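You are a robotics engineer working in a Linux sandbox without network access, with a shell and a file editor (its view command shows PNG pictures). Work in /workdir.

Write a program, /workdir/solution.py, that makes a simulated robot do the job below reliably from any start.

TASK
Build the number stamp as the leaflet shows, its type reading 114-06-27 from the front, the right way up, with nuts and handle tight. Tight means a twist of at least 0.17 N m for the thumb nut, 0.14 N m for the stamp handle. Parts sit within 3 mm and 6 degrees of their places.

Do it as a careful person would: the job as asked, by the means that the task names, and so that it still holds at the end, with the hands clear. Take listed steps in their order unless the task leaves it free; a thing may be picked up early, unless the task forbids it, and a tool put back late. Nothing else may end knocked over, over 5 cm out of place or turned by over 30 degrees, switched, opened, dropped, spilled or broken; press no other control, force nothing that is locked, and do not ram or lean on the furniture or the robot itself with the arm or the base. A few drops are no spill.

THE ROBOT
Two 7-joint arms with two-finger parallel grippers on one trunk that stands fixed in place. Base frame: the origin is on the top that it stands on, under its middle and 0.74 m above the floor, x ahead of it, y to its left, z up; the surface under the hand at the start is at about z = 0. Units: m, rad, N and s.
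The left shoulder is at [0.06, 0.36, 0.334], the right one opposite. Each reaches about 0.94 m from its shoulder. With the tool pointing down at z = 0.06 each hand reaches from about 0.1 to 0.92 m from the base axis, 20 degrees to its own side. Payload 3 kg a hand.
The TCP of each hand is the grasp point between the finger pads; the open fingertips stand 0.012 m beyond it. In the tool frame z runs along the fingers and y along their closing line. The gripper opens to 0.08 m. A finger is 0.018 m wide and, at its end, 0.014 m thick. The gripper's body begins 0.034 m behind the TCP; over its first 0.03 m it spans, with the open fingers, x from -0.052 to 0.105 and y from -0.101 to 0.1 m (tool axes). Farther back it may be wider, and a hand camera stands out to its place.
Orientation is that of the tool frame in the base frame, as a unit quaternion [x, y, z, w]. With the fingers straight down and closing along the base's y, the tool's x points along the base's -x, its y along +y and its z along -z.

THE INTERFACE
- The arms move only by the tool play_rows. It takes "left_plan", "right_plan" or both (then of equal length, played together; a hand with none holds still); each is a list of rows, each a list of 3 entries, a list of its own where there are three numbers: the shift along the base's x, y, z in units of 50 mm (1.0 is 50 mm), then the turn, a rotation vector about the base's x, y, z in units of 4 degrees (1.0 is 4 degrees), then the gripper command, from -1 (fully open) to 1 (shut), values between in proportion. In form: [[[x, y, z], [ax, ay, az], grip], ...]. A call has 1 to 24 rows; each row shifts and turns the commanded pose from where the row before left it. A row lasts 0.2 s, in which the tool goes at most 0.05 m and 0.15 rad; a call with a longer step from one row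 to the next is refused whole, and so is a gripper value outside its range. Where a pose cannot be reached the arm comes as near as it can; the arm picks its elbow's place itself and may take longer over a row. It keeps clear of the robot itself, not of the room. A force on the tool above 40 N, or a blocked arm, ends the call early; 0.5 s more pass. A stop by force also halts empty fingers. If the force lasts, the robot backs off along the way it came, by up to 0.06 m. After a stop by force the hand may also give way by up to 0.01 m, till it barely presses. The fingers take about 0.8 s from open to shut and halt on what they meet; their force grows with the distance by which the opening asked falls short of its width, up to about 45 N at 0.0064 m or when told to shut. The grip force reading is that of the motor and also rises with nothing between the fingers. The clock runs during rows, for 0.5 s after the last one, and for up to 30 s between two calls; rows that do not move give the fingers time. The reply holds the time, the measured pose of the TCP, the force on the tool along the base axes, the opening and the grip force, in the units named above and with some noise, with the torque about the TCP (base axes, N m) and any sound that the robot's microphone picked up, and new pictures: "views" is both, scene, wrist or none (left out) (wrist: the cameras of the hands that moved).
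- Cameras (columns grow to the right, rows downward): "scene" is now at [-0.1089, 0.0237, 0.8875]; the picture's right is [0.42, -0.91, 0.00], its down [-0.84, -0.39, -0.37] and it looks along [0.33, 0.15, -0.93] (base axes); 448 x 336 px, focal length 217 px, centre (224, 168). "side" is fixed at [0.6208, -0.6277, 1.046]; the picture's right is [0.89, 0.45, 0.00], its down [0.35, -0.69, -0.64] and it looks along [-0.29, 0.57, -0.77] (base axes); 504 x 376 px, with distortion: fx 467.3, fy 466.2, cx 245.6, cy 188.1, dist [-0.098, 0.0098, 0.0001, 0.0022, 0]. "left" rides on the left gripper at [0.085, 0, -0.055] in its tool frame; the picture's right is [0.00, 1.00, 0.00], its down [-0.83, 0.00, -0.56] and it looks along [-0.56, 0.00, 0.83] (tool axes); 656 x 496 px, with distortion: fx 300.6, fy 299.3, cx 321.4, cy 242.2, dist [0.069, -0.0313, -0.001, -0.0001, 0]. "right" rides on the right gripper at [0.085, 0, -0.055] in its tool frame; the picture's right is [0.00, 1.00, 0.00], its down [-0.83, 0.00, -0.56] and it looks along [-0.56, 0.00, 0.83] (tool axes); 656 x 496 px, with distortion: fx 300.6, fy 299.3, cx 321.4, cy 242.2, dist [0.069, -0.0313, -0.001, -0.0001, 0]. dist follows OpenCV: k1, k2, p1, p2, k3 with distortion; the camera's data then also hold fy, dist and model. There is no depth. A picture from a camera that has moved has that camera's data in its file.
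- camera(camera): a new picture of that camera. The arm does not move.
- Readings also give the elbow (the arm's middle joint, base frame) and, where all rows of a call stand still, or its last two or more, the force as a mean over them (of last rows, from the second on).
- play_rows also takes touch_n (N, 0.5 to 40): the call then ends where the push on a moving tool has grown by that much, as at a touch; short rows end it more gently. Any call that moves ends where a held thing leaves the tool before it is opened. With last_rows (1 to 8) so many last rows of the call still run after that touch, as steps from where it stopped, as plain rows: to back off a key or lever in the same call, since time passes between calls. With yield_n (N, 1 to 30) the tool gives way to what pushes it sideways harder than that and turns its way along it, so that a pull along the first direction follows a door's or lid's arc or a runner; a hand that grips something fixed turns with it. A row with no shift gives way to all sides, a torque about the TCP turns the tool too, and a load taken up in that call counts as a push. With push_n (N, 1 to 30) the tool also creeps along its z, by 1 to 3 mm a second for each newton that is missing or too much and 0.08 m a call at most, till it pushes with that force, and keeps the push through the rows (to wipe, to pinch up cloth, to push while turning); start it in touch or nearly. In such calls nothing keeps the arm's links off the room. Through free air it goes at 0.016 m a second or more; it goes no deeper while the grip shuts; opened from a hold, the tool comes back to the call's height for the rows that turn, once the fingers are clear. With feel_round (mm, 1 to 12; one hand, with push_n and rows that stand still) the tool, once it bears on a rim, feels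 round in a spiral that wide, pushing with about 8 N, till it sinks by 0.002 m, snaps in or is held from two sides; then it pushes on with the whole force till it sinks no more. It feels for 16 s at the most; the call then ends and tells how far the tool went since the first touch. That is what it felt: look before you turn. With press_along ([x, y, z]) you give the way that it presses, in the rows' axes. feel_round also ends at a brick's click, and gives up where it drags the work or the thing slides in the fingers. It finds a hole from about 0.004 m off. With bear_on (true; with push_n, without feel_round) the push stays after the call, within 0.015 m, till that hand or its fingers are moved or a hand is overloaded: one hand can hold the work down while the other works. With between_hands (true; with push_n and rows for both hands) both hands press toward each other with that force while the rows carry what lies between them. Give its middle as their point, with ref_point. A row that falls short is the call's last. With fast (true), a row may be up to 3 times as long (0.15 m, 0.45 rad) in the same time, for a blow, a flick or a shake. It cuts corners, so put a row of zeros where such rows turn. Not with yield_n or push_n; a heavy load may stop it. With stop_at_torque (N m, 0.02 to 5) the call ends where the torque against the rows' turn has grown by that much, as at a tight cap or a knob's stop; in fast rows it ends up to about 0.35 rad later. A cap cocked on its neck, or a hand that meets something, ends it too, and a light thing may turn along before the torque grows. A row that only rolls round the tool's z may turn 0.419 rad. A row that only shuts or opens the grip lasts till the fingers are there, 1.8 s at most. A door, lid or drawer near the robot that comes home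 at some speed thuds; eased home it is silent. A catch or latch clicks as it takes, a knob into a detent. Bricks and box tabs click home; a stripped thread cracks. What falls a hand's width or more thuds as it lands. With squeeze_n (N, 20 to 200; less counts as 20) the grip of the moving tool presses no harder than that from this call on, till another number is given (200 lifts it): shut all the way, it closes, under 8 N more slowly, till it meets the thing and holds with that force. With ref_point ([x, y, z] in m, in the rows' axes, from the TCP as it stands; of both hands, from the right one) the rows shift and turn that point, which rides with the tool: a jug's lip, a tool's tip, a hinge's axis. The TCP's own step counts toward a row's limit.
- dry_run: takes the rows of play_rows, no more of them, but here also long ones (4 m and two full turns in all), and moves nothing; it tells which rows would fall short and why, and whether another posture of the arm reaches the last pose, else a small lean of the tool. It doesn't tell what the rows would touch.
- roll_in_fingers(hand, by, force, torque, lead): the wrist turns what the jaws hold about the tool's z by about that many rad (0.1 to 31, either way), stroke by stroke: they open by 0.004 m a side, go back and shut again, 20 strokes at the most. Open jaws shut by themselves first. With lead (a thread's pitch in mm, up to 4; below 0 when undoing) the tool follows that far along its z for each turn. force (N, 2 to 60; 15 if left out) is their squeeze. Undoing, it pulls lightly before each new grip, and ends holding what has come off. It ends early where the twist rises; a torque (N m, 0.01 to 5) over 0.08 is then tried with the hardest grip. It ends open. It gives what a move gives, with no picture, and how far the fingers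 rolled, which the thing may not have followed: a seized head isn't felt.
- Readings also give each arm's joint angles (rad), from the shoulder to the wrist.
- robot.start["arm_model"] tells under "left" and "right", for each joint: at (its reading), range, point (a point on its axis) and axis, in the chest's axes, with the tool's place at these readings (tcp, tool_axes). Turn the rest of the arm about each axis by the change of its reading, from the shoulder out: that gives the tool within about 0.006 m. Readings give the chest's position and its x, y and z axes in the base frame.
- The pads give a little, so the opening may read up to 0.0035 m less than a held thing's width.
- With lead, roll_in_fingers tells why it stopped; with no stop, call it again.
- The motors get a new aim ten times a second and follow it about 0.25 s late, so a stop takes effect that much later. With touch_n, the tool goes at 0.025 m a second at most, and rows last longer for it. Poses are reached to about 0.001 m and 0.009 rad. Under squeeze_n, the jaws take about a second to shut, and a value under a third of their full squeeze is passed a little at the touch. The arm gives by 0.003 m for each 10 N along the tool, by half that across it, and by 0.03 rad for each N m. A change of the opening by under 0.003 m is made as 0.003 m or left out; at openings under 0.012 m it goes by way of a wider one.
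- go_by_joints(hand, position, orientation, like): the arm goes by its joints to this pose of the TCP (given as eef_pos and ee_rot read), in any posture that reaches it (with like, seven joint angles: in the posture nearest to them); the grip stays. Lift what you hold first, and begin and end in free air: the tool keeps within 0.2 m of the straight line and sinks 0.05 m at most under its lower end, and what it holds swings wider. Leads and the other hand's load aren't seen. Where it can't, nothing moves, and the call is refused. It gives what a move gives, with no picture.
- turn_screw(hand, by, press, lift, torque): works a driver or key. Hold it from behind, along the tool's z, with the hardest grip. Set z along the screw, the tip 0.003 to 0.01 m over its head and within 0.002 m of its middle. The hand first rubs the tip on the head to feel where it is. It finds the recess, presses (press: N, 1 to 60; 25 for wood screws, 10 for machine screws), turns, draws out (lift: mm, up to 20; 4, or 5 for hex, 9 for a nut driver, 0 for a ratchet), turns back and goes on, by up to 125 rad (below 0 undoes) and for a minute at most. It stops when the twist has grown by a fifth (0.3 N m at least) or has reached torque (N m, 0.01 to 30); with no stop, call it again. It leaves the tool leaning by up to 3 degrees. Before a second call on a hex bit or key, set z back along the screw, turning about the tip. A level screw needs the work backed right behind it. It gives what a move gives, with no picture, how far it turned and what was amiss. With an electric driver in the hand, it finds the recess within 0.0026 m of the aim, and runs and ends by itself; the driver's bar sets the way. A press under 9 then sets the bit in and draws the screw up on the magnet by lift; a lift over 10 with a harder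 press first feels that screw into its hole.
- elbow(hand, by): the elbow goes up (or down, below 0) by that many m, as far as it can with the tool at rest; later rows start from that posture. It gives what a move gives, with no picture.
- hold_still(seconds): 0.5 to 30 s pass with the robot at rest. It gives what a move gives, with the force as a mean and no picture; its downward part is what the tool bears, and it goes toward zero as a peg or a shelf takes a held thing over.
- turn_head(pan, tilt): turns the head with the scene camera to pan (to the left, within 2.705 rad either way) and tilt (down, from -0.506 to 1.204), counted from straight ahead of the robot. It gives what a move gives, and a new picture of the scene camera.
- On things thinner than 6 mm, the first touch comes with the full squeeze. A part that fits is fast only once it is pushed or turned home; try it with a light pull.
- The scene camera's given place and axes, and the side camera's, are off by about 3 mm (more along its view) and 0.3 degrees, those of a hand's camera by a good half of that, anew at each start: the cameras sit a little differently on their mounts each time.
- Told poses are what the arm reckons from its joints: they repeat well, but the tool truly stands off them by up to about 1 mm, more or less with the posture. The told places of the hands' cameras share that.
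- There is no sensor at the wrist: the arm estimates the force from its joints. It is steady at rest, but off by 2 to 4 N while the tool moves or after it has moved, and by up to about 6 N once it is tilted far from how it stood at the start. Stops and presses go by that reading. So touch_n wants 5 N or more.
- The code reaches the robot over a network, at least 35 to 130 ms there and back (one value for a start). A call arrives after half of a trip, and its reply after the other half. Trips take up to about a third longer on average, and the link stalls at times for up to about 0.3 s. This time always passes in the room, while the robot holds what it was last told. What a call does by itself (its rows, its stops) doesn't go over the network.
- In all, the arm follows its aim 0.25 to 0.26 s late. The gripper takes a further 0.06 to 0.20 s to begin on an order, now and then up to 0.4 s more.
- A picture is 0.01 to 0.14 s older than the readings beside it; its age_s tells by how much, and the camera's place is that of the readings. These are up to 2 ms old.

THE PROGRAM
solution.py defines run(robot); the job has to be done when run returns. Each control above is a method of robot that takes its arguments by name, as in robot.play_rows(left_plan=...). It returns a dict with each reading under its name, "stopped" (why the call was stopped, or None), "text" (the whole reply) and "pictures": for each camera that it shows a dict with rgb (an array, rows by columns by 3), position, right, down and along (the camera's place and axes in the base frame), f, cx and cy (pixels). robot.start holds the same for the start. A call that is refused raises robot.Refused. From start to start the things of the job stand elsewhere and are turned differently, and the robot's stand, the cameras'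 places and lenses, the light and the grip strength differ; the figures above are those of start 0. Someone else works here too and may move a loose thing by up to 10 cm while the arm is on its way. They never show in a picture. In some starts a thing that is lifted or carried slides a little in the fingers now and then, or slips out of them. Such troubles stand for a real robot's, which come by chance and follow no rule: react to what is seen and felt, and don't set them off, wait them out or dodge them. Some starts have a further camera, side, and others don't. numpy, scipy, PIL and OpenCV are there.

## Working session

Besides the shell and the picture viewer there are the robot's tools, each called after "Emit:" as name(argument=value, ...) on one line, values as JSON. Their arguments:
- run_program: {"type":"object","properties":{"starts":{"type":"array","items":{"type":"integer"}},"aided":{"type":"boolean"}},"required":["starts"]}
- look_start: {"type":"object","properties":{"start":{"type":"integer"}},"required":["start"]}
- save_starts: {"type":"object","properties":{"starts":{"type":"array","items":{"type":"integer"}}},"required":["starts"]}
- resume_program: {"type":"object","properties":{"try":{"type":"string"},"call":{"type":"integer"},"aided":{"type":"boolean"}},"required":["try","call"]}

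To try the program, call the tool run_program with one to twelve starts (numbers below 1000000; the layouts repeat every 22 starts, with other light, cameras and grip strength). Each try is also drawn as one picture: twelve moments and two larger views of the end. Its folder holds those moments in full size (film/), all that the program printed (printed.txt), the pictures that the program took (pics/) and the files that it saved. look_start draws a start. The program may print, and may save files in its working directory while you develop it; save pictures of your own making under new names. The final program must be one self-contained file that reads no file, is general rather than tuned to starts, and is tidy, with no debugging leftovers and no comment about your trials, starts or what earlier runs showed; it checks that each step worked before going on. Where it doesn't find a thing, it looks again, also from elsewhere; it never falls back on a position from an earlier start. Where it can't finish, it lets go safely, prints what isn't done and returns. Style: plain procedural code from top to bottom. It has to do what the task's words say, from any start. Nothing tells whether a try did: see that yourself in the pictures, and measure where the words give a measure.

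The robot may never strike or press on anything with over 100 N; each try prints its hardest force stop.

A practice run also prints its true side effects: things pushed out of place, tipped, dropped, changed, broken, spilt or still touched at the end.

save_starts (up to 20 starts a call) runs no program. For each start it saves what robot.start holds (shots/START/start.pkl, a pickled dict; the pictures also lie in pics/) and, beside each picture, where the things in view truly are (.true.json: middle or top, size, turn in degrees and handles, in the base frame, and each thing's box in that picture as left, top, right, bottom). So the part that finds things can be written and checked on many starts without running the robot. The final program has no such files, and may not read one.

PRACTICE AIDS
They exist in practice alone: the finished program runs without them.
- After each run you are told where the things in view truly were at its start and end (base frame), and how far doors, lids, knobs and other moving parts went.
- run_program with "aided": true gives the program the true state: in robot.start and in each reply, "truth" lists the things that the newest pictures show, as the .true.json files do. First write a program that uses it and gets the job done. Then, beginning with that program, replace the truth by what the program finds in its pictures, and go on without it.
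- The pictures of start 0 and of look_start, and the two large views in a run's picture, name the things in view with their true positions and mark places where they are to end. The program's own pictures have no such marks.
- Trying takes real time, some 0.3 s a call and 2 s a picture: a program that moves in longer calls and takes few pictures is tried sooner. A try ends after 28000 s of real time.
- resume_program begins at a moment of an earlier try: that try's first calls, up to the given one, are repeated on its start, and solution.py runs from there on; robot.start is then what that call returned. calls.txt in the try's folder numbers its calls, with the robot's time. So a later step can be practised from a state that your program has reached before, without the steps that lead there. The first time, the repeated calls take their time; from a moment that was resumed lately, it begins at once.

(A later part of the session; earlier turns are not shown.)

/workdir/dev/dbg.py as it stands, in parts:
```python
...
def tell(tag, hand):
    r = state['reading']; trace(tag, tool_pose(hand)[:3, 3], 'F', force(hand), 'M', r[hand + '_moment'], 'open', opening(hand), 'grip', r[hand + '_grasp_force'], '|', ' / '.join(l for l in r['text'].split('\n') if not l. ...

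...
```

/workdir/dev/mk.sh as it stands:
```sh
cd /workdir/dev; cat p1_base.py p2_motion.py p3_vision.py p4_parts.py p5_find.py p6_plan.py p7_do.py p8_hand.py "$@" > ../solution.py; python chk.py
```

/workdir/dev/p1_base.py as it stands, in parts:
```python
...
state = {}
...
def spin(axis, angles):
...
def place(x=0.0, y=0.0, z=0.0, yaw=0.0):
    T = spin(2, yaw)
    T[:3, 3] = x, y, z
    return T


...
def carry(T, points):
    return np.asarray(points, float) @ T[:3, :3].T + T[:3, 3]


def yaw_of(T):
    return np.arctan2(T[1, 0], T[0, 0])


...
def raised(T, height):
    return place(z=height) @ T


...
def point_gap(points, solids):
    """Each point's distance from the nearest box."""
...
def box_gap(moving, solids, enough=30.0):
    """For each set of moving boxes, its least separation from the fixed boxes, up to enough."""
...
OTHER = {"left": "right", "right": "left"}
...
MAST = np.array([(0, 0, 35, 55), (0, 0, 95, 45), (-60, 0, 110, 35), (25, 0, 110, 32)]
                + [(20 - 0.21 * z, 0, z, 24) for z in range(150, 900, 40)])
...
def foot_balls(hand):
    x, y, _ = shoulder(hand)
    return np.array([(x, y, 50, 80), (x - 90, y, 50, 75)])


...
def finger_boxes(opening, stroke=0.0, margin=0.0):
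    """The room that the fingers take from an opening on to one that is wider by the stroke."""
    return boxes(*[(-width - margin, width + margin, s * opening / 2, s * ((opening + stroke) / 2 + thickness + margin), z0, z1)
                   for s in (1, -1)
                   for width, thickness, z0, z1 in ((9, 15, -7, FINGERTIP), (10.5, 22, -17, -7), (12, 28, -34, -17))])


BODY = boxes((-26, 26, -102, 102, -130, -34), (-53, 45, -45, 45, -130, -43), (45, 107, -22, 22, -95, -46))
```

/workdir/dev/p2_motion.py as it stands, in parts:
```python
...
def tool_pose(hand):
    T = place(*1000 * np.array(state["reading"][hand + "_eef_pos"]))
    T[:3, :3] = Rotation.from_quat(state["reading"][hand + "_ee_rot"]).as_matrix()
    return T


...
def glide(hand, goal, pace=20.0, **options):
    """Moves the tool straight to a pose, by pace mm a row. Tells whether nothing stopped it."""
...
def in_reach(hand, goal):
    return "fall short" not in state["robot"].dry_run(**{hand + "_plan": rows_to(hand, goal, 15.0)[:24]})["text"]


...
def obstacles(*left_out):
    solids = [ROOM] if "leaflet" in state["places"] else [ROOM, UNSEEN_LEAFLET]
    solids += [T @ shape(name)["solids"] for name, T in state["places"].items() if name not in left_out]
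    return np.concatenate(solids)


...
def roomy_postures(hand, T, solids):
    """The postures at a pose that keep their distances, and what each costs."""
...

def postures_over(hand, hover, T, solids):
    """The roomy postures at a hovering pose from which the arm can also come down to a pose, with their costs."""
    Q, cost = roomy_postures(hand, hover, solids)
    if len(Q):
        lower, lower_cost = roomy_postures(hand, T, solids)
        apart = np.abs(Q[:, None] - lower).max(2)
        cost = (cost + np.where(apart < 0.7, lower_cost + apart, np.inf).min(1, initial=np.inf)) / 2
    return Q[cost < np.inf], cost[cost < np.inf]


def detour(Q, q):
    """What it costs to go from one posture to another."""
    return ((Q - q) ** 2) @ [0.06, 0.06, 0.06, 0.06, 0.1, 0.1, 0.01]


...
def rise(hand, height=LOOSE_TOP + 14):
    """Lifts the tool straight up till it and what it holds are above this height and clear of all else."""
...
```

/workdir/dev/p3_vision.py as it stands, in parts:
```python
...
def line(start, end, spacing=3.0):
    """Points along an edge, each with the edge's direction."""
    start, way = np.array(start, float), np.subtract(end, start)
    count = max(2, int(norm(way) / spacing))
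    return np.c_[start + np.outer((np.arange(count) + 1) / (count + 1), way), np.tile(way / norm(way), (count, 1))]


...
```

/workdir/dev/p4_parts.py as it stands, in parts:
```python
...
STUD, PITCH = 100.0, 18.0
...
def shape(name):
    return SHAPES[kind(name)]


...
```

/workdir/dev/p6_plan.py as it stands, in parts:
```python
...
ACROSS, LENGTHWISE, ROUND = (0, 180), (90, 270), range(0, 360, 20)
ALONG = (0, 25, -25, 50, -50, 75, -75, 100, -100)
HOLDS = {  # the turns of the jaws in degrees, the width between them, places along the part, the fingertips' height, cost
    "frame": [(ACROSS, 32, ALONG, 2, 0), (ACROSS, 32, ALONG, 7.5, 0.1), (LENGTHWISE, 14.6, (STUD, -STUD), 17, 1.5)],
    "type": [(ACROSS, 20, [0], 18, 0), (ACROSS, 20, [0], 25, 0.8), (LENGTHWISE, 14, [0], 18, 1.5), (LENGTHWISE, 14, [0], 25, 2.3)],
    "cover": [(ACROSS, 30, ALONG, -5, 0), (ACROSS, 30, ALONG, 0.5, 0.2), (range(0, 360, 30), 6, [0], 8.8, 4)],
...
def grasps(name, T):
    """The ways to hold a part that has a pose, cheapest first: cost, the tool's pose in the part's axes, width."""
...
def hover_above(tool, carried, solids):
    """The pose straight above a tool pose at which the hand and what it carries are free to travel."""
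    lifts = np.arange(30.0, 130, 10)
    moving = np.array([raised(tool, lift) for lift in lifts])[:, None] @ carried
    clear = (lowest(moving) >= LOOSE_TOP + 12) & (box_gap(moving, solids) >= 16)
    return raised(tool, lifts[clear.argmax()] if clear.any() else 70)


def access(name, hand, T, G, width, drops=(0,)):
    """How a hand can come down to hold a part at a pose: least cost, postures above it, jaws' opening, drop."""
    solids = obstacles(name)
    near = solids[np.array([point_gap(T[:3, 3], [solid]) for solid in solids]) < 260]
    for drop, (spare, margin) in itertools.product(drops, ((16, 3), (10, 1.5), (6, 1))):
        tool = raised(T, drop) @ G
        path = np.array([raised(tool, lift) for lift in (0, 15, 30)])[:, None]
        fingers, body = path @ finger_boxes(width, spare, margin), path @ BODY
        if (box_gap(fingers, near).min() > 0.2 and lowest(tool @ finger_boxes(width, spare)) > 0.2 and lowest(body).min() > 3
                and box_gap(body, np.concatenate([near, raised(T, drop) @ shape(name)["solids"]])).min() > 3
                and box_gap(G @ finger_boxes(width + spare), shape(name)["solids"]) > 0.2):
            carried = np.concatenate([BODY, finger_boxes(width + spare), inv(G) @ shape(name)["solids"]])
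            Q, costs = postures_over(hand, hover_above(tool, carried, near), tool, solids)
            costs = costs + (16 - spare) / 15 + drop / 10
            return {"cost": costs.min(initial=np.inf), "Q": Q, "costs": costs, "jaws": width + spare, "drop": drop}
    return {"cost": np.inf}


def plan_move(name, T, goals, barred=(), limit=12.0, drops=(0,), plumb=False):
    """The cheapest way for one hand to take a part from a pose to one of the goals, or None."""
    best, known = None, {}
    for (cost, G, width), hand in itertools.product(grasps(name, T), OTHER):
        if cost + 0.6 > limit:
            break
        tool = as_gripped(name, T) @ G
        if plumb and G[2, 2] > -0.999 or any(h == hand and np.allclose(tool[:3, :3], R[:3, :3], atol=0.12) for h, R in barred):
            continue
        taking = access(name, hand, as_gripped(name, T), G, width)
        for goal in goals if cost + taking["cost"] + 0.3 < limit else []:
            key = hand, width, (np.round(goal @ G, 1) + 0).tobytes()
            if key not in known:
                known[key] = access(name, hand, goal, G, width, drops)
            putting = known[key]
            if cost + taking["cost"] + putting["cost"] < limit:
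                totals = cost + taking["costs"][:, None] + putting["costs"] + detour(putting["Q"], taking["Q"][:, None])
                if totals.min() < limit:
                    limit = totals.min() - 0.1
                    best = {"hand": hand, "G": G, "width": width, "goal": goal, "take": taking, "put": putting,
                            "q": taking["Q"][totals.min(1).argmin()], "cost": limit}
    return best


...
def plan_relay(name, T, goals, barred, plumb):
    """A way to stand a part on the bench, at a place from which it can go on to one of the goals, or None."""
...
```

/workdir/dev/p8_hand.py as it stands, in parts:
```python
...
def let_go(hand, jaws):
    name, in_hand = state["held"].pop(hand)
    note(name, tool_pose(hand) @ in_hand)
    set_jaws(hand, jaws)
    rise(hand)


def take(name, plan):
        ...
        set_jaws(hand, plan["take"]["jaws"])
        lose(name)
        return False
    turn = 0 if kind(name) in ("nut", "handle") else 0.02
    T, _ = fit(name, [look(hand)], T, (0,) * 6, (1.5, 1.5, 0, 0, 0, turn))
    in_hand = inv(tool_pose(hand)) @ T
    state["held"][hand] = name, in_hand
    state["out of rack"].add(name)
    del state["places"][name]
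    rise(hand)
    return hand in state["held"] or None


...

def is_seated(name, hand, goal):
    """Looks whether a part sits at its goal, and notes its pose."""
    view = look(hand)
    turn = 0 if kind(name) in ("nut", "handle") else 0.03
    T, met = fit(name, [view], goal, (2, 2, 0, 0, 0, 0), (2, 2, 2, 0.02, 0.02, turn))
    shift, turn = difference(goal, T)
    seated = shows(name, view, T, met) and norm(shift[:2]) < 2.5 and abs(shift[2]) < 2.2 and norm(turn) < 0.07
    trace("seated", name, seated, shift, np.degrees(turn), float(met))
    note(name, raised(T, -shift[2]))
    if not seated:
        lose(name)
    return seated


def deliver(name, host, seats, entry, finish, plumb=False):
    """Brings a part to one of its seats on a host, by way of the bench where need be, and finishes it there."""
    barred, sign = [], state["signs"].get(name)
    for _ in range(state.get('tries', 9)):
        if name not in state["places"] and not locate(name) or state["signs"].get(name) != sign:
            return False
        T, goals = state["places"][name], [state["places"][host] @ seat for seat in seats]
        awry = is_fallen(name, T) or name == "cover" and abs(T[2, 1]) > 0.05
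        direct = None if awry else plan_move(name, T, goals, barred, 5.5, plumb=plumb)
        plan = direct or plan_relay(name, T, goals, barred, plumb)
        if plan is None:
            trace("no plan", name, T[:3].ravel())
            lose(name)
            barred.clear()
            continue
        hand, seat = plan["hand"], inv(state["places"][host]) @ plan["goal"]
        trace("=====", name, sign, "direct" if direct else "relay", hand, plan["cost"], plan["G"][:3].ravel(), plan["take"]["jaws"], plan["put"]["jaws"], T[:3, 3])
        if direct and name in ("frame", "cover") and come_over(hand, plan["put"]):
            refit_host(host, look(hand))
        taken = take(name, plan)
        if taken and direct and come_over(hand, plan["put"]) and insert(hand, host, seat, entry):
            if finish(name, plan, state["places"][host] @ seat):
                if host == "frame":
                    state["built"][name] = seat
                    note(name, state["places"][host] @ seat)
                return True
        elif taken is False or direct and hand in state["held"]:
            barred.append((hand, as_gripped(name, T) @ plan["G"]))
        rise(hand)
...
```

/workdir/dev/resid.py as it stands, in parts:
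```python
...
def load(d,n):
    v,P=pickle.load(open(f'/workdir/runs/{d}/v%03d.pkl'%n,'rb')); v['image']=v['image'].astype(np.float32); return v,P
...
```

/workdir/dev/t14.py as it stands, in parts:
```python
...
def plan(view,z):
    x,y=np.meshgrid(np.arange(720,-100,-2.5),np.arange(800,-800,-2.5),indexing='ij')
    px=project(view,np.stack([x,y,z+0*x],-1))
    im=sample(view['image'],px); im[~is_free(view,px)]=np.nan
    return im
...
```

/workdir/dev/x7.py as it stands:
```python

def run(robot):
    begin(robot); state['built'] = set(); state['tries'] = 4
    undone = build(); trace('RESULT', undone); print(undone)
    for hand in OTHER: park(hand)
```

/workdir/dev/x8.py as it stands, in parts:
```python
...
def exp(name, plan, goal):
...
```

```bash
cd /workdir/dev; python - <<'E'
s=open('p2_motion.py').read()
a=s.index('def postures_over'); b=s.index('def detour')
s=s[:a]+'''def postures_along(hand, poses, solids):
    """The roomy postures at the first pose from which the arm can go on through the others, with their costs."""
    Q, cost = roomy_postures(hand, poses[0], solids)
    if len(Q) and len(poses) > 1:
        onward, onward_cost = postures_along(hand, poses[1:], solids)
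        apart = np.abs(Q[:, None] - onward).max(2)
        cost = (cost + np.where(apart < 0.7, onward_cost + apart, np.inf).min(1, initial=np.inf)) / 2
    return Q[cost < np.inf], cost[cost < np.inf]


'''+s[b:]
open('p2_motion.py','w').write(s)

s=open('p6_plan.py').read()
s=s.replace('''    "frame": [(ACROSS, 32, ALONG, 2, 0), (ACROSS, 32, ALONG, 7.5, 0.1), (LENGTHWISE, 14.6, (STUD, -STUD), 17, 1.5)],
''','''    "frame": [(ACROSS, 32, ALONG[:3], 2, 0), (ACROSS, 32, ALONG[:3], 7.5, 0.1)],
    "end": [(ACROSS, 32, (STUD, -STUD), 7.5, 0), (LENGTHWISE, 14.6, (STUD, -STUD), 17, 0.3)],
''')
s=s.replace("def access(name, hand, T, G, width, drops=(0,)):","def access(name, hand, T, G, width, drops=(0,), onward=()):")
s=s.replace("postures_over(hand, hover_above(tool, carried, near), tool, solids)","postures_along(hand, [hover_above(tool, carried, near), tool, *onward], solids)")
s+='''

def trail(T, end, heading, length):
    """The poses, 20 mm apart, of the frame as it trails behind an end that is pulled in a straight line."""
    start = carry(T, [end, 0, 0])
    angle = yaw_of(spin(2, -heading) @ T @ spin(2, np.pi * (end < 0)))
    return np.array([place(*start, heading) @ place(gone, yaw=2 * np.arctan(np.tan(angle / 2) * np.exp(-gone / 150)))
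                     @ place(-abs(end)) @ spin(2, np.pi * (end < 0)) for gone in range(0, length + 1, 20)])


def plan_drag(T, goals, barred):
    """A way to pull the frame, which is too heavy to lift by an end, to where its middle can be gripped, or None."""
    solids, posts = obstacles("frame"), np.vstack([MAST[:1], foot_balls("left"), foot_balls("right")])
    best = {"cost": np.inf}
    for length, end, heading in itertools.product((80, 140, 200, 260), (STUD, -STUD), np.radians(range(0, 360, 20))):
        path = trail(T, end, heading, length)
        swept = path[1:, None] @ shape("frame")["solids"]
        if (length / 100 > best["cost"] or box_gap(swept, solids).min() < 6 or path[:, 0, 3].min() < min(T[0, 3], 60) - 10
                or (point_gap(posts[:, :3] * [1, 1, 0], swept[:, 0]) < posts[:, 3] + 6).any()
                or not plan_move("frame", path[-1], goals, limit=4)):
            continue
        for (cost, G, width), hand in itertools.product(grasps("end", T), OTHER):
            cost += length / 100 - 3
            if G[0, 3] == end and cost < best["cost"] and not is_barred(barred, hand, T @ G):
                way = access("frame", hand, T, G, width, onward=path[2::2] @ G)
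                if cost + way["cost"] < best["cost"] and box_gap((path @ G)[:, None] @ np.concatenate([BODY, finger_boxes(width, 16)]), solids).min() > 3:
                    best = {"hand": hand, "G": G, "width": width, "take": way, "put": way, "path": path, "goal": path[-1],
                            "q": way["Q"][way["costs"].argmin()], "cost": cost + way["cost"]}
    return best if "path" in best else None
'''
s=s.replace('''        if plumb and G[2, 2] > -0.999 or any(h == hand and np.allclose(tool[:3, :3], R[:3, :3], atol=0.12) for h, R in barred):
''','''        if plumb and G[2, 2] > -0.999 or is_barred(barred, hand, tool):
''')
s=s.replace('''def plan_move(''','''def is_barred(barred, hand, tool):
    return any(h == hand and np.allclose(tool[:3, :3], R[:3, :3], atol=0.12) for h, R in barred)


def plan_move(''')
open('p6_plan.py','w').write(s)

s=open('p8_hand.py').read()
s=s.replace('''    del state["places"][name]
    rise(hand)
    return hand in state["held"] or None''','''    del state["places"][name]
    if "path" not in plan:
        rise(hand)
    return hand in state["held"] or None''')
s=s.replace("plan = direct or plan_relay(name, T, goals, barred, plumb)",'plan = direct or plan_relay(name, T, goals, barred, plumb) or name == "frame" and plan_drag(T, goals, barred)')
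s=s.replace("        if plan is None:\n","        if not plan:\n")
s=s.replace('''        if taken and direct and come_over''','''        if taken and "path" in plan:
            drag(hand, plan)
        elif taken and direct and come_over''')
s=s.replace('''def is_seated(''','''def drag(hand, plan):
    """Pulls the held frame along the bench as planned."""
    onward = tool_pose(hand) @ inv(plan["path"][0] @ plan["G"])
    for T in plan["path"][1:]:
        goal = place(*(onward @ plan["path"][0])[:3, 3] - plan["path"][0][:3, 3]) @ T @ plan["G"]
        if not (hand in state["held"] and in_reach(hand, goal) and glide(hand, goal, 7)):
            break
        tell("drag", hand)
    if hand in state["held"]:
        let_go(hand, plan["put"]["jaws"])


def is_seated(''')
open('p8_hand.py','w').write(s)
E
cat > t35.py <<'E'
from lib import *
for n in map(int,sys.argv[1:]):
    P,state['bench'],_=pickle.load(open(f'/tmp/places{n}.pkl','rb')); state['places']=P; T=P['frame']; goals=[raised(P['jig'],17)]
    t0=time.time(); p=plan_move('frame',T,goals,limit=5.5); r=None
    if not p: r=plan_relay('frame',T,goals,(),False); t1=time.time(); p=plan_drag(T,goals,())
    print(n,bool(r),p and (p['hand'],round(p['cost'],1),p['G'][:3,3].round(),(T@p['G'])[:3,2].round(1),p['q'].round(1),p['goal'][:2,3].round(),round(np.degrees(yaw_of(p['goal']))),len(p.get('path',[]))),'%.0fs'%(time.time()-t0),flush=True)
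E
(OMP_NUM_THREADS=1 python t35.py 3 0 1 2 4 5 6 7 9 10 11 & OMP_NUM_THREADS=1 python t35.py 8 12 13 14 15 16 17 18 19 20 21; wait) | sed 's/array//g; s/np.float64//g'
```

```text
3 False ('right', (4.6), ([100.,   0.,  31.]), ([-0. , -0.3, -0.9]), ([ 0.7,  0.2,  0.6,  2.8,  2.7, -0.6,  0.1]), ([  70., -203.]), 25, 5) 34s
0 False ('right', (1.4), ([ 0.,  0., 20.]), ([-0.,  0., -1.]), ([ 1.2, -0.1,  0. ,  3. ,  0. ,  0.2, -0.6]), ([245., 200.]), -90, 0) 1s
1 False ('left', (2.4), ([ 0.,  0., 20.]), ([ 0.,  0., -1.]), ([ 1.3,  0.3,  0.2,  2.5, -0.1,  0.4, -3.2]), ([243., 200.]), -90, 0) 2s
2 False ('left', (1.2), ([25.,  0., 20.]), ([-0., -0., -1.]), ([ 1.4,  0.3,  0. ,  2.5, -0. ,  0.4, -0.4]), ([245., 100.]), -90, 0) 1s
8 False ('left', (2.2), ([-100.,    0.,   21.]), ([-0.2,  0. , -1. ]), ([ 1.3,  0.6, -0. ,  1.8,  0.3,  0.8, -2.2]), ([ 129., -214.]), -160, 5) 38s
12 False ('left', (1.5), ([ 0.,  0., 20.]), ([-0.,  0., -1.]), ([ 1.4,  0.2,  0. ,  2.5, -0. ,  0.4, -3.2]), ([245.,  99.]), -90, 0) 1s
13 False ('right', (1.6), ([-25.,   0.,  21.]), ([-0.2, -0. , -1. ]), ([ 0.1, -0. , -0.6,  2.8, -0.2,  0.5, -0.3]), ([ 245., -100.]), -90, 0) 1s
14 False ('left', (1.3), ([25.,  0., 21.]), ([ 0.1, -0.1, -1. ]), ([ 1.4,  0.3,  0. ,  2.4, -0.4,  0.3, -2.1]), ([245., 100.]), -90, 0) 1s
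15 False ('right', (0.8), ([ 0.,  0., 20.]), ([-0., -0., -1.]), ([ 0. ,  0.2, -0.2,  2.6,  0.1,  0.3,  1.6]), ([246., -50.]), -90, 0) 0s
16 False ('right', (3.2), ([ 0.,  0., 21.]), ([-0.2,  0. , -1. ]), ([ 1.2,  0.1,  0. ,  2.9, -2.5, -0.3, -2.4]), ([195.,  50.]), -90, 0) 2s
17 False ('left', (0.6), ([ 0.,  0., 20.]), ([-0.,  0., -1.]), ([ 0.8,  0.3,  0.1,  2.4, -0.1,  0.4, -3.3]), ([245.,  -1.]), -90, 0) 0s
18 False ('left', (1.2), ([ 0.,  0., 20.]), ([ 0., -0., -1.]), ([ 1.3,  0.5,  0. ,  2.1, -0. ,  0.5, -0.3]), ([245., 100.]), -90, 0) 1s
19 False ('left', (1.4), ([ 0.,  0., 21.]), ([ 0. , -0.2, -1. ]), ([ 1.4,  0.4,  0. ,  2.4,  0. ,  0.2, -0. ]), ([246.,  -0.]), -90, 0) 1s
20 False ('left', (1.4), ([25.,  0., 20.]), ([-0., -0., -1.]), ([ 1.4,  0.3,  0. ,  2.5, -0. ,  0.4, -0.5]), ([245.,  99.]), -90, 0) 1s
21 False ('left', (2.1), ([25.,  0., 21.]), ([ 0.1, -0.1, -1. ]), ([ 1.3,  0.4,  0.3,  2.3, -0.6,  0.4, -1.6]), ([195.,  48.]), -90, 0) 1s
4 True ('left', (2.4), ([-100.,    0.,   20.]), ([-0.,  0., -1.]), ([ 1. ,  0.4,  0.6,  2.3, -0.5,  0.5, -1.7]), ([ 105., -184.]), -66, 5) 35s
5 False ('right', (2.8), ([ 0.,  0., 20.]), ([-0., -0., -1.]), ([-1.9,  0.3,  1. ,  2.6,  2.5, -0.4, -1.7]), ([ 245., -201.]), -90, 0) 2s
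6 False ('left', (2.2), ([ 0.,  0., 21.]), ([ 0.1, -0.2, -1. ]), ([ 1. ,  0.3,  0.3,  2.6, -0.6,  0.2, -2.4]), ([245., 200.]), -90, 0) 2s
7 False ('right', (1.2), ([ 0.,  0., 20.]), ([-0., -0., -1.]), ([-0.2,  0.1, -0.2,  2.7,  0.1,  0.3,  1.2]), ([ 245., -101.]), -90, 0) 0s
9 False ('left', (1.2), ([ 0.,  0., 20.]), ([ 0., -0., -1.]), ([ 1.3,  0.5,  0. ,  2.1, -0. ,  0.6, -0.2]), ([244., 100.]), -90, 0) 1s
10 False ('left', (0.5), ([ 0.,  0., 20.]), ([ 0., -0., -1.]), ([ 0.9,  0.3,  0. ,  2.4, -0. ,  0.4, -0.3]), ([245.,  -0.]), -90, 0) 0s
11 False ('left', (2.5), ([25.,  0., 21.]), ([ 0. , -0.2, -1. ]), ([ 1.4,  0.5,  0. ,  2.2,  0. ,  0.3, -0.1]), ([244.,  -0.]), -90, 0) 1s
```

```bash
cd /workdir/dev && wc -l p*.py dbg.py x7.py x8.py && cat p1_base.py p2_motion.py
```

```text
  213 p1_base.py
  231 p2_motion.py
  153 p3_vision.py
  149 p4_parts.py
  167 p5_find.py
  157 p6_plan.py
  124 p7_do.py
  219 p8_hand.py
   63 p9_job.py
   47 dbg.py
    5 x7.py
   36 x8.py
 1564 total
"""Builds the number stamp: frame into the jig, nine type, cover, two thumb nuts, handle.

Lengths are in mm and angles in rad. A pose is a 4 x 4 matrix; a box is the matrix that maps the
cube from -1 to 1 onto it. A part's x runs along its length and its -y points to its front.
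"""
import itertools

import cv2
import numpy as np
from numpy.linalg import inv, norm
from scipy.interpolate import CubicSpline
from scipy.sparse.csgraph import dijkstra
from scipy.spatial.transform import Rotation

state = {}


# ---------------------------------------------------------------- geometry

def spin(axis, angles):
    c, s = np.cos(angles), np.sin(angles)
    i, j = (axis + 1) % 3, (axis + 2) % 3
    M = np.zeros(np.shape(angles) + (4, 4)) + np.eye(4)
    M[..., i, i] = M[..., j, j] = c
    M[..., j, i], M[..., i, j] = s, -s
    return M


def place(x=0.0, y=0.0, z=0.0, yaw=0.0):
    T = spin(2, yaw)
    T[:3, 3] = x, y, z
    return T


def nudge(step):
    """The pose made of a shift and a rotation vector."""
    T = place(*step[:3])
    T[:3, :3] = Rotation.from_rotvec(step[3:]).as_matrix()
    return T


def difference(start, goal):
    """The shift and the rotation vector, in base axes, that lead from one pose to another."""
    turn = Rotation.from_matrix(goal[:3, :3] @ start[:3, :3].T).as_rotvec()
    return goal[:3, 3] - start[:3, 3], turn


def carry(T, points):
    return np.asarray(points, float) @ T[:3, :3].T + T[:3, 3]


def yaw_of(T):
    return np.arctan2(T[1, 0], T[0, 0])


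def lean_of(T):
    return np.arccos(np.clip(T[2, 2], -1, 1))


def raised(T, height):
    return place(z=height) @ T


def boxes(*spans):
    """Boxes from spans given as x0, x1, y0, y1, z0, z1."""
    ends = np.array(spans, float).reshape(-1, 3, 2)
    M = np.zeros((len(ends), 4, 4)) + np.eye(4)
    M[:, :3, 3] = ends.mean(2)
    M[:, [0, 1, 2], [0, 1, 2]] = np.abs(np.diff(ends)[..., 0]) / 2
    return M


def corners(solids):
    cube = np.array(list(itertools.product((-1, 1), (-1, 1), (-1, 1), (1,))), float)
    return (cube @ np.swapaxes(solids, -1, -2))[..., :3]


def lowest(solids):
    return (solids[..., 2, 3] - np.abs(solids[..., 2, :3]).sum(-1)).min(-1)


def point_gap(points, solids):
    """Each point's distance from the nearest box."""
    gap = np.full(points.shape[:-1], np.inf)
    for solid in solids:
        half = norm(solid[:3, :3], axis=0)
        outside = np.maximum(np.abs((points - solid[:3, 3]) @ (solid[:3, :3] / half)) - half, 0)
        gap = np.minimum(gap, norm(outside, axis=-1))
    return gap


def box_gap(moving, solids, enough=30.0):
    """For each set of moving boxes, its least separation from the fixed boxes, up to enough."""
    flat = moving.reshape(-1, 4, 4)
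    gap = np.full(len(flat), enough)
    reach = norm(flat[:, :3, :3], axis=(1, 2))
    for solid in solids:
        near = point_gap(flat[:, :3, 3], [solid]) < reach + enough
        A = np.swapaxes(flat[near, :3, :3], 1, 2)
        B = np.broadcast_to(solid[:3, :3].T, A.shape)
        axes = np.concatenate([A, B, np.cross(A[:, :, None], B[:, None] + 1e-6).reshape(-1, 9, 3)], 1)
        axes = axes / (norm(axes, axis=2, keepdims=True) + 1e-12)
        apart = np.abs(axes @ (flat[near, :3, 3] - solid[:3, 3])[..., None])[..., 0]
        apart -= np.abs(axes @ np.swapaxes(np.concatenate([A, B], 1), 1, 2)).sum(2)
        gap[near] = np.minimum(gap[near], apart.max(1))
    return gap.reshape(moving.shape[:-2]).min(-1)


# ---------------------------------------------------------------- the arms

OTHER = {"left": "right", "right": "left"}
MIRROR = {"left": -1.0, "right": 1.0}
JOINT_MIN = np.array([-2.862, -1.728, -2.862, 0.105, -2.862, -0.576, -3.648])
JOINT_MAX = np.array([2.862, 1.728, 2.862, 3.037, 2.862, 3.124, 2.077])
PARKED = np.array([0.0, -0.9, 0.0, 1.9, 0.0, 1.7, -0.3])
UPPER_ARM, ELBOW, FOREARM, WRIST, TOOL = 316.0, 82.5, 384.0, 88.0, 207.0
FINGERTIP = 12.0
DOWN = spin(1, np.pi)
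BALLS = np.array([  # link, x, y, z, radius
    (0, 0, -75, 0, 56), (0, 0, -25, -40, 60), (0, 0, 0, -110, 60), (0, 0, 0, -170, 60),
    (1, 0, 30, 0, 56), (1, 0, 80, 0, 56), (1, 0, 20, 60, 60), (1, 0, 0, 120, 60), (1, 0, 0, 170, 60),
    (2, 0, 0, -80, 60), (2, 80, 45, 0, 62), (3, 0, -45, 0, 62), (3, -80, 0, 80, 60),
    (4, 0, 0, -220, 60), (4, 0, 50, -180, 45), (4, 0, 80, -130, 35), (4, 0, 90, -80, 35),
    (4, 0, 30, 0, 55), (4, 0, 82, 0, 50), (5, 0, -9, 0, 50), (5, -85, 0, -35, 47), (5, -85, 0, 5, 47),
    (6, 0, 0, -137, 47), (6, 0, 0, -75, 45), (6, 0, 65, -105, 36), (6, 0, -65, -105, 36),
    (6, 0, 75, -60, 30), (6, 0, -75, -60, 30), (6, 82, 0, -60, 30), (6, 0, 38, -10, 22), (6, 0, -38, -10, 22)])
LINK, RADIUS = BALLS[:, 0], BALLS[:, 4]
MAST = np.array([(0, 0, 35, 55), (0, 0, 95, 45), (-60, 0, 110, 35), (25, 0, 110, 32)]
                + [(20 - 0.21 * z, 0, z, 24) for z in range(150, 900, 40)])


def shoulder(hand):
    return np.array([60.0, -360.0 * MIRROR[hand], 334.0])


def link_poses(hand, Q):
    """The poses of the seven links for each row of joint angles; the last one is the tool's."""
    Q = np.atleast_2d(Q)
    steps = [shoulder(hand), (0, 0, 0), (0, 0, UPPER_ARM), (ELBOW, 0, 0), (-ELBOW, 0, FOREARM), (0, 0, 0),
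             (-WRIST, 0, TOOL)]
    T, chain = np.eye(4), []
    for k, step in enumerate(steps):
        T = T @ place(*step) @ (spin(1, Q[:, k]) if k % 2 else spin(2, MIRROR[hand] * Q[:, k]))
        chain.append(T)
    return np.stack(chain, 1)


def postures(hand, T):
    """All joint angles that put the tool at a pose, sampled over the last joint's range."""
    s = MIRROR[hand]
    q7 = np.linspace(JOINT_MIN[6], JOINT_MAX[6], 160)
    wrist = T @ spin(2, -s * q7) @ place(WRIST, 0, -TOOL)
    reach = np.einsum("nji,nj->ni", wrist[:, :3, :3], wrist[:, :3, 3] - shoulder(hand))
    upper, fore = np.hypot(UPPER_ARM, ELBOW), np.hypot(FOREARM, ELBOW)
    with np.errstate(invalid="ignore"):
        q4 = np.arccos(((reach ** 2).sum(1) - upper ** 2 - fore ** 2) / (2 * upper * fore))
        q4 += np.arctan2(ELBOW, UPPER_ARM) + np.arctan2(ELBOW, FOREARM)
        seen = spin(1, -q4)[:, :3, :3] @ [ELBOW, 0, UPPER_ARM] + [-ELBOW, 0, FOREARM]
        spread = np.arccos(seen[:, 2] / np.hypot(reach[:, 0], reach[:, 2]))
    found = []
    for bend, flip in itertools.product((1, -1), (1, -1)):
        q6 = (bend * spread - np.arctan2(reach[:, 0], reach[:, 2]) + 1.5) % (2 * np.pi) - 1.5
        w = np.einsum("nij,nj->ni", spin(1, q6)[:, :3, :3], reach) * np.sign(seen[:, :1])
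        q5 = np.arctan2(-w[:, 1], w[:, 0])
        R = wrist @ spin(1, -q6) @ spin(2, -q5) @ spin(1, -q4)
        q1 = np.arctan2(flip * R[:, 1, 2], flip * R[:, 0, 2])
        q2 = flip * np.arccos(np.clip(R[:, 2, 2], -1, 1))
        q3 = np.arctan2(flip * R[:, 2, 1], -flip * R[:, 2, 0])
        found.append(np.stack([s * q1, q2, s * q3, q4, s * q5, q6, q7], 1))
    Q = np.concatenate(found)
    return Q[np.all((Q > JOINT_MIN + 0.02) & (Q < JOINT_MAX - 0.02), axis=1)]


def ball_centres(links):
    own = links[:, LINK]
    return np.einsum("nkij,kj->nki", own[..., :3, :3], BALLS[:, 1:4]) + own[..., :3, 3]


def foot_balls(hand):
    x, y, _ = shoulder(hand)
    return np.array([(x, y, 50, 80), (x - 90, y, 50, 75)])


def arm_balls(hand, q):
    return np.vstack([np.c_[ball_centres(link_poses(hand, q))[0], RADIUS], foot_balls(hand)])


def ball_gap(centres, radii, others):
    gaps = norm(centres[:, :, None] - others[..., None, :, :3], axis=3) - radii[:, None] - others[..., None, :, 3]
    return gaps.min((1, 2))


def arm_room(hand, Q, solids, other_q=PARKED):
    """By how much each posture exceeds the distances to keep from the robot, the bench and the boxes."""
    centres = ball_centres(link_poses(hand, Q))
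    outer, inner, arm = LINK >= 4, LINK <= 1, (LINK >= 2) & (BALLS[:, 3] < -100) | (LINK >= 2) & (LINK <= 5)
    own = np.concatenate([centres[:, inner], np.broadcast_to(RADIUS[inner, None], (len(centres), inner.sum(), 1))], 2)
    return np.min([
        ball_gap(centres[:, ~inner], RADIUS[~inner], arm_balls(OTHER[hand], other_q)) - 42,
        ball_gap(centres[:, ~inner], RADIUS[~inner], MAST) - 20,
        ball_gap(centres[:, outer], RADIUS[outer], own) - 28,
        ball_gap(centres[:, outer], RADIUS[outer], foot_balls(hand)) - 15,
        (np.minimum(point_gap(centres[:, arm], solids), centres[:, arm, 2]) - RADIUS[arm]).min(1) - 15], axis=0)


def finger_boxes(opening, stroke=0.0, margin=0.0):
    """The room that the fingers take from an opening on to one that is wider by the stroke."""
    return boxes(*[(-width - margin, width + margin, s * opening / 2, s * ((opening + stroke) / 2 + thickness + margin), z0, z1)
                   for s in (1, -1)
                   for width, thickness, z0, z1 in ((9, 15, -7, FINGERTIP), (10.5, 22, -17, -7), (12, 28, -34, -17))])


BODY = boxes((-26, 26, -102, 102, -130, -34), (-53, 45, -45, 45, -130, -43), (45, 107, -22, 22, -95, -46))


# ---------------------------------------------------------------- moving

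LOOSE_TOP = 50.0  # whatever lies on the bench is lower than this
ROOM = boxes((670, 900, -1200, 1200, -100, 1200), (-300, 900, 800, 1200, 0, 290), (-300, 900, -1200, -800, 0, 290))
UNSEEN_LEAFLET = boxes((360, 720, -700, 700, 0, 272))


def call(name, **arguments):
    """Calls the robot and keeps its reply. A part that has left the fingers is noted as missing there."""
    reading = state["reading"] = getattr(state["robot"], name)(**arguments)
    for hand, (part, in_hand) in list(state["held"].items()):
        if opening(hand) < 2 or "held thing" in (reading["stopped"] or ""):
            trace("LOST", part, opening(hand), tool_pose(hand)[:3, 3])
            state["missing"][part] = tool_pose(hand) @ in_hand
            del state["held"][hand]
    return reading


def tool_pose(hand):
    T = place(*1000 * np.array(state["reading"][hand + "_eef_pos"]))
    T[:3, :3] = Rotation.from_quat(state["reading"][hand + "_ee_rot"]).as_matrix()
    return T


def joints(hand):
    return np.array(state["reading"][hand + "_joint angles"], float)


def opening(hand):
    return 1000 * state["reading"][hand + "_opening"]


def rows_to(hand, goal, pace):
    shift, turn = difference(tool_pose(hand), goal)
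    count = int(max(1, np.ceil(norm(shift) / pace), np.ceil(norm(turn) / 0.12)))
    return [[list(shift / count / 50), list(np.degrees(turn) / count / 4), state["grip"][hand]]] * count


def glide(hand, goal, pace=20.0, **options):
    """Moves the tool straight to a pose, by pace mm a row. Tells whether nothing stopped it."""
    rows = rows_to(hand, goal, pace)
    for first in range(0, len(rows), 24):
        if call("play_rows", **{hand + "_plan": rows[first:first + 24]}, **options)["stopped"]:
            return False
    return True


def in_reach(hand, goal):
    return "fall short" not in state["robot"].dry_run(**{hand + "_plan": rows_to(hand, goal, 15.0)[:24]})["text"]


def stand(hand, count, **options):
    return call("play_rows", **{hand + "_plan": [[[0, 0, 0], [0, 0, 0], state["grip"][hand]]] * count}, **options)


def set_jaws(hand, width, **options):
    state["grip"][hand] = float(np.clip(1 - width / 40, -1, 1))
    stand(hand, 2, **options)


def obstacles(*left_out):
    solids = [ROOM] if "leaflet" in state["places"] else [ROOM, UNSEEN_LEAFLET]
    solids += [T @ shape(name)["solids"] for name, T in state["places"].items() if name not in left_out]
    return np.concatenate(solids)


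def tool_solids(hand):
    solids = [BODY, finger_boxes(opening(hand))]
    if hand in state["held"]:
        name, in_hand = state["held"][hand]
        solids.append(in_hand @ shape(name)["solids"])
    return np.concatenate(solids)


def roomy_postures(hand, T, solids):
    """The postures at a pose that keep their distances, and what each costs."""
    Q = postures(hand, T)
    elbow = link_poses(hand, Q)[:, 3]
    cramped = np.maximum(0.45 - np.minimum(Q - JOINT_MIN, JOINT_MAX - Q), 0)
    cost = (np.abs(elbow[:, 2, 1]) + 5 * (cramped ** 2).sum(1) + 0.1 * np.abs(Q[:, 2])
            + 0.5 * np.maximum(np.abs(Q[:, 4]) - 1.6, 0) + (650 - elbow[:, 2, 3]) / 400)
    order = np.argsort(cost)[:90:2]
    Q, cost = Q[order], cost[order]
    room = arm_room(hand, Q, solids) if len(Q) else cost
    return Q[room > -8], (cost + 0.03 * np.maximum(25 - room, 0) + 0.2 * np.maximum(-room, 0))[room > -8]


def postures_along(hand, poses, solids):
    """The roomy postures at the first pose from which the arm can go on through the others, with their costs."""
    Q, cost = roomy_postures(hand, poses[0], solids)
    if len(Q) and len(poses) > 1:
        onward, onward_cost = postures_along(hand, poses[1:], solids)
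        apart = np.abs(Q[:, None] - onward).max(2)
        cost = (cost + np.where(apart < 0.7, onward_cost + apart, np.inf).min(1, initial=np.inf)) / 2
    return Q[cost < np.inf], cost[cost < np.inf]


def detour(Q, q):
    """What it costs to go from one posture to another."""
    return ((Q - q) ** 2) @ [0.06, 0.06, 0.06, 0.06, 0.1, 0.1, 0.01]


def clearances(hand, Q, solids):
    """For each posture, what is spare over the bench, beside the boxes, from the robot, for the arm and in a long part's tilt."""
    tools, carried = link_poses(hand, Q)[:, 6], tool_solids(hand)
    moving = tools[:, None] @ carried
    robot = np.vstack([MAST, arm_balls(OTHER[hand], joints(OTHER[hand])), arm_balls(hand, PARKED)[[2, 3, -2, -1]]])
    robot_seen = np.einsum("nij,kj->nki", inv(tools)[:, :3], np.c_[robot[:, :3], np.ones(len(robot))])
    name, in_hand = state["held"].get(hand, (None, np.eye(4)))
    return np.array([lowest(moving) - LOOSE_TOP - 8, box_gap(moving, solids) - 15,
                     (point_gap(robot_seen, carried) - robot[:, 3]).min(1) - 15,
                     arm_room(hand, Q, solids, joints(OTHER[hand])),
                     ((tools @ in_hand)[:, 2, 2] - 0.93) * 200 * (name in ("frame", "cover"))])


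def leg_is_free(hand, q0, q1, solids):
    """Whether the straight way through joint space keeps as clear of everything as its ends do."""
    Q = np.linspace(q0, q1, 4 + int(np.abs(q1 - q0).max() / 0.04))
    points = link_poses(hand, Q)[:, 6, :3, 3]
    if norm(points - np.linspace(points[0], points[-1], len(Q)), axis=1).max() > 170:
        return False
    if points[:, 2].min() < min(points[0, 2], points[-1, 2]) - 35:
        return False
    return all(room.min() >= min(0, room[0] - 3, room[-1] - 3) for room in clearances(hand, Q, solids))


def waypoints(hand, start, goal, solids):
    """Postures through which a route might lead: above its ends, in the open and scattered between."""
    found = [[swing, -0.3, 0, 2.25, 0, 1.19, start[6] + share * (goal[6] - start[6])]
             for swing, share in itertools.product((-0.5, 0.2, 0.8), (0, 0.5, 1))]
    for q in (start, goal):
        T = link_poses(hand, q)[0, 6]
        for shift in ((0, 0, 40), (0, 0, 100), (0, 0, 180), (60, 0, 60), (80, 0, 150), (-60, 0, 150)):
            Q = postures(hand, place(*shift) @ T)
            found += list(Q[np.argsort(norm(Q - q, axis=1))[:1]])
    T = link_poses(hand, start)[0, 6]
    shift, turn = difference(T, link_poses(hand, goal)[0, 6])
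    for share, way_round in itertools.product((0.25, 0.5, 0.75), (turn, turn - 2 * np.pi * turn / (norm(turn) + 1e-9))):
        Q = postures(hand, place(*T[:3, 3] + share * shift) @ nudge(np.r_[0, 0, 20, share * way_round]) @ place(*-T[:3, 3]) @ T)
        found += list(Q[np.argsort(norm(Q - start - share * (goal - start), axis=1))[:1]])
    chance = np.random.default_rng(0)
    scattered = start + chance.uniform(0, 1, (400, 1)) * (goal - start) + chance.normal(0, 0.3, (400, 7))
    scattered = np.clip(scattered, JOINT_MIN + 0.1, JOINT_MAX - 0.1)
    Q = np.vstack([found, scattered[link_poses(hand, scattered)[:, 6, 2, 3] > 130]])
    return Q[clearances(hand, Q, solids).min(0) > -4][:70]


def free_route(hand, goal, barred):
    """The shortest chain of free legs to a posture, leaving out the legs that are barred, or None."""
    start, solids = joints(hand), obstacles()
    if not barred and leg_is_free(hand, start, goal, solids):
        return [goal]
    nodes = np.vstack([start, goal, waypoints(hand, start, goal, solids)])
    heights = link_poses(hand, nodes)[:, 6, 2, 3] / 1000
    lengths = np.abs(nodes[:, None] - nodes).max(2) + 0.5 + heights + heights[:, None]
    for a, b in barred:
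        lengths[np.ix_(norm(nodes - a, axis=1) < 0.15, norm(nodes - b, axis=1) < 0.15)] = np.inf
    free = set()
    for _ in range(400):
        before, route = dijkstra(lengths, indices=0, return_predecessors=True)[1], [1]
        if before[1] < 0:
            break
        while route[0]:
            route.insert(0, before[route[0]])
        for leg in zip(route, route[1:]):
            if leg not in free and not leg_is_free(hand, *nodes[list(leg)], solids):
                lengths[leg] = np.inf
                break
            free.add(leg)
        else:
            return nodes[route[1:]]
    return None


def swing(hand, q):
    """Goes one leg by the joints. What the robot refuses is gone in halves, and a short rest by rows."""
    T = link_poses(hand, q)[0, 6]
    try:
        return not call("go_by_joints", hand=hand, position=list(T[:3, 3] / 1000), like=list(q),
                        orientation=list(Rotation.from_matrix(T[:3, :3]).as_quat()))["stopped"]
    except state["robot"].Refused as why:
        trace("refused", hand, joints(hand).round(2), q.round(2), tool_pose(hand)[:3, 3].round(), T[:3, 3].round(), str(why)[-40:])
    if np.abs(q - joints(hand)).max() > 0.5:
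        return swing(hand, (joints(hand) + q) / 2) and swing(hand, q)
    return in_reach(hand, T) and glide(hand, T) and np.abs(q - joints(hand)).max() < 0.5


def travel(hand, goal):
    """Takes the arm to these joint angles round all that is known. Tells whether it got there."""
    if goal is not PARKED and state["parked"][OTHER[hand]] is False:
        park(OTHER[hand])
    state["parked"][hand] = False
    barred = []
    for _ in range(3):
        route = free_route(hand, goal, barred)
        if route is None:
            trace("no route", hand, joints(hand).round(2), goal.round(2))
            return False
        for q in route:
            if not swing(hand, q):
                barred.append((joints(hand), q))
                break
        else:
            return True
        if state["reading"]["stopped"]:
            break
    return False


def go_to(hand, T):
    Q, cost = roomy_postures(hand, T, obstacles())
    if not len(Q) or box_gap(T @ tool_solids(hand), obstacles()) < 15:
        return False
    return travel(hand, Q[np.argmin(cost + detour(Q, joints(hand)) / 2)])


def rise(hand, height=LOOSE_TOP + 14):
    """Lifts the tool straight up till it and what it holds are above this height and clear of all else."""
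    T = tool_pose(hand)
    lifts = np.arange(0.0, 130, 5)
    moving = np.array([raised(T, lift) for lift in lifts])[:, None] @ tool_solids(hand)
    clear = (lowest(moving) >= height) & (box_gap(moving, obstacles()) >= 12)
    if not clear[0]:
        glide(hand, raised(T, lifts[clear.argmax()] if clear.any() else 80), 15.0)


def park(hand):
    rise(hand)
    state["parked"][hand] = travel(hand, PARKED)
```

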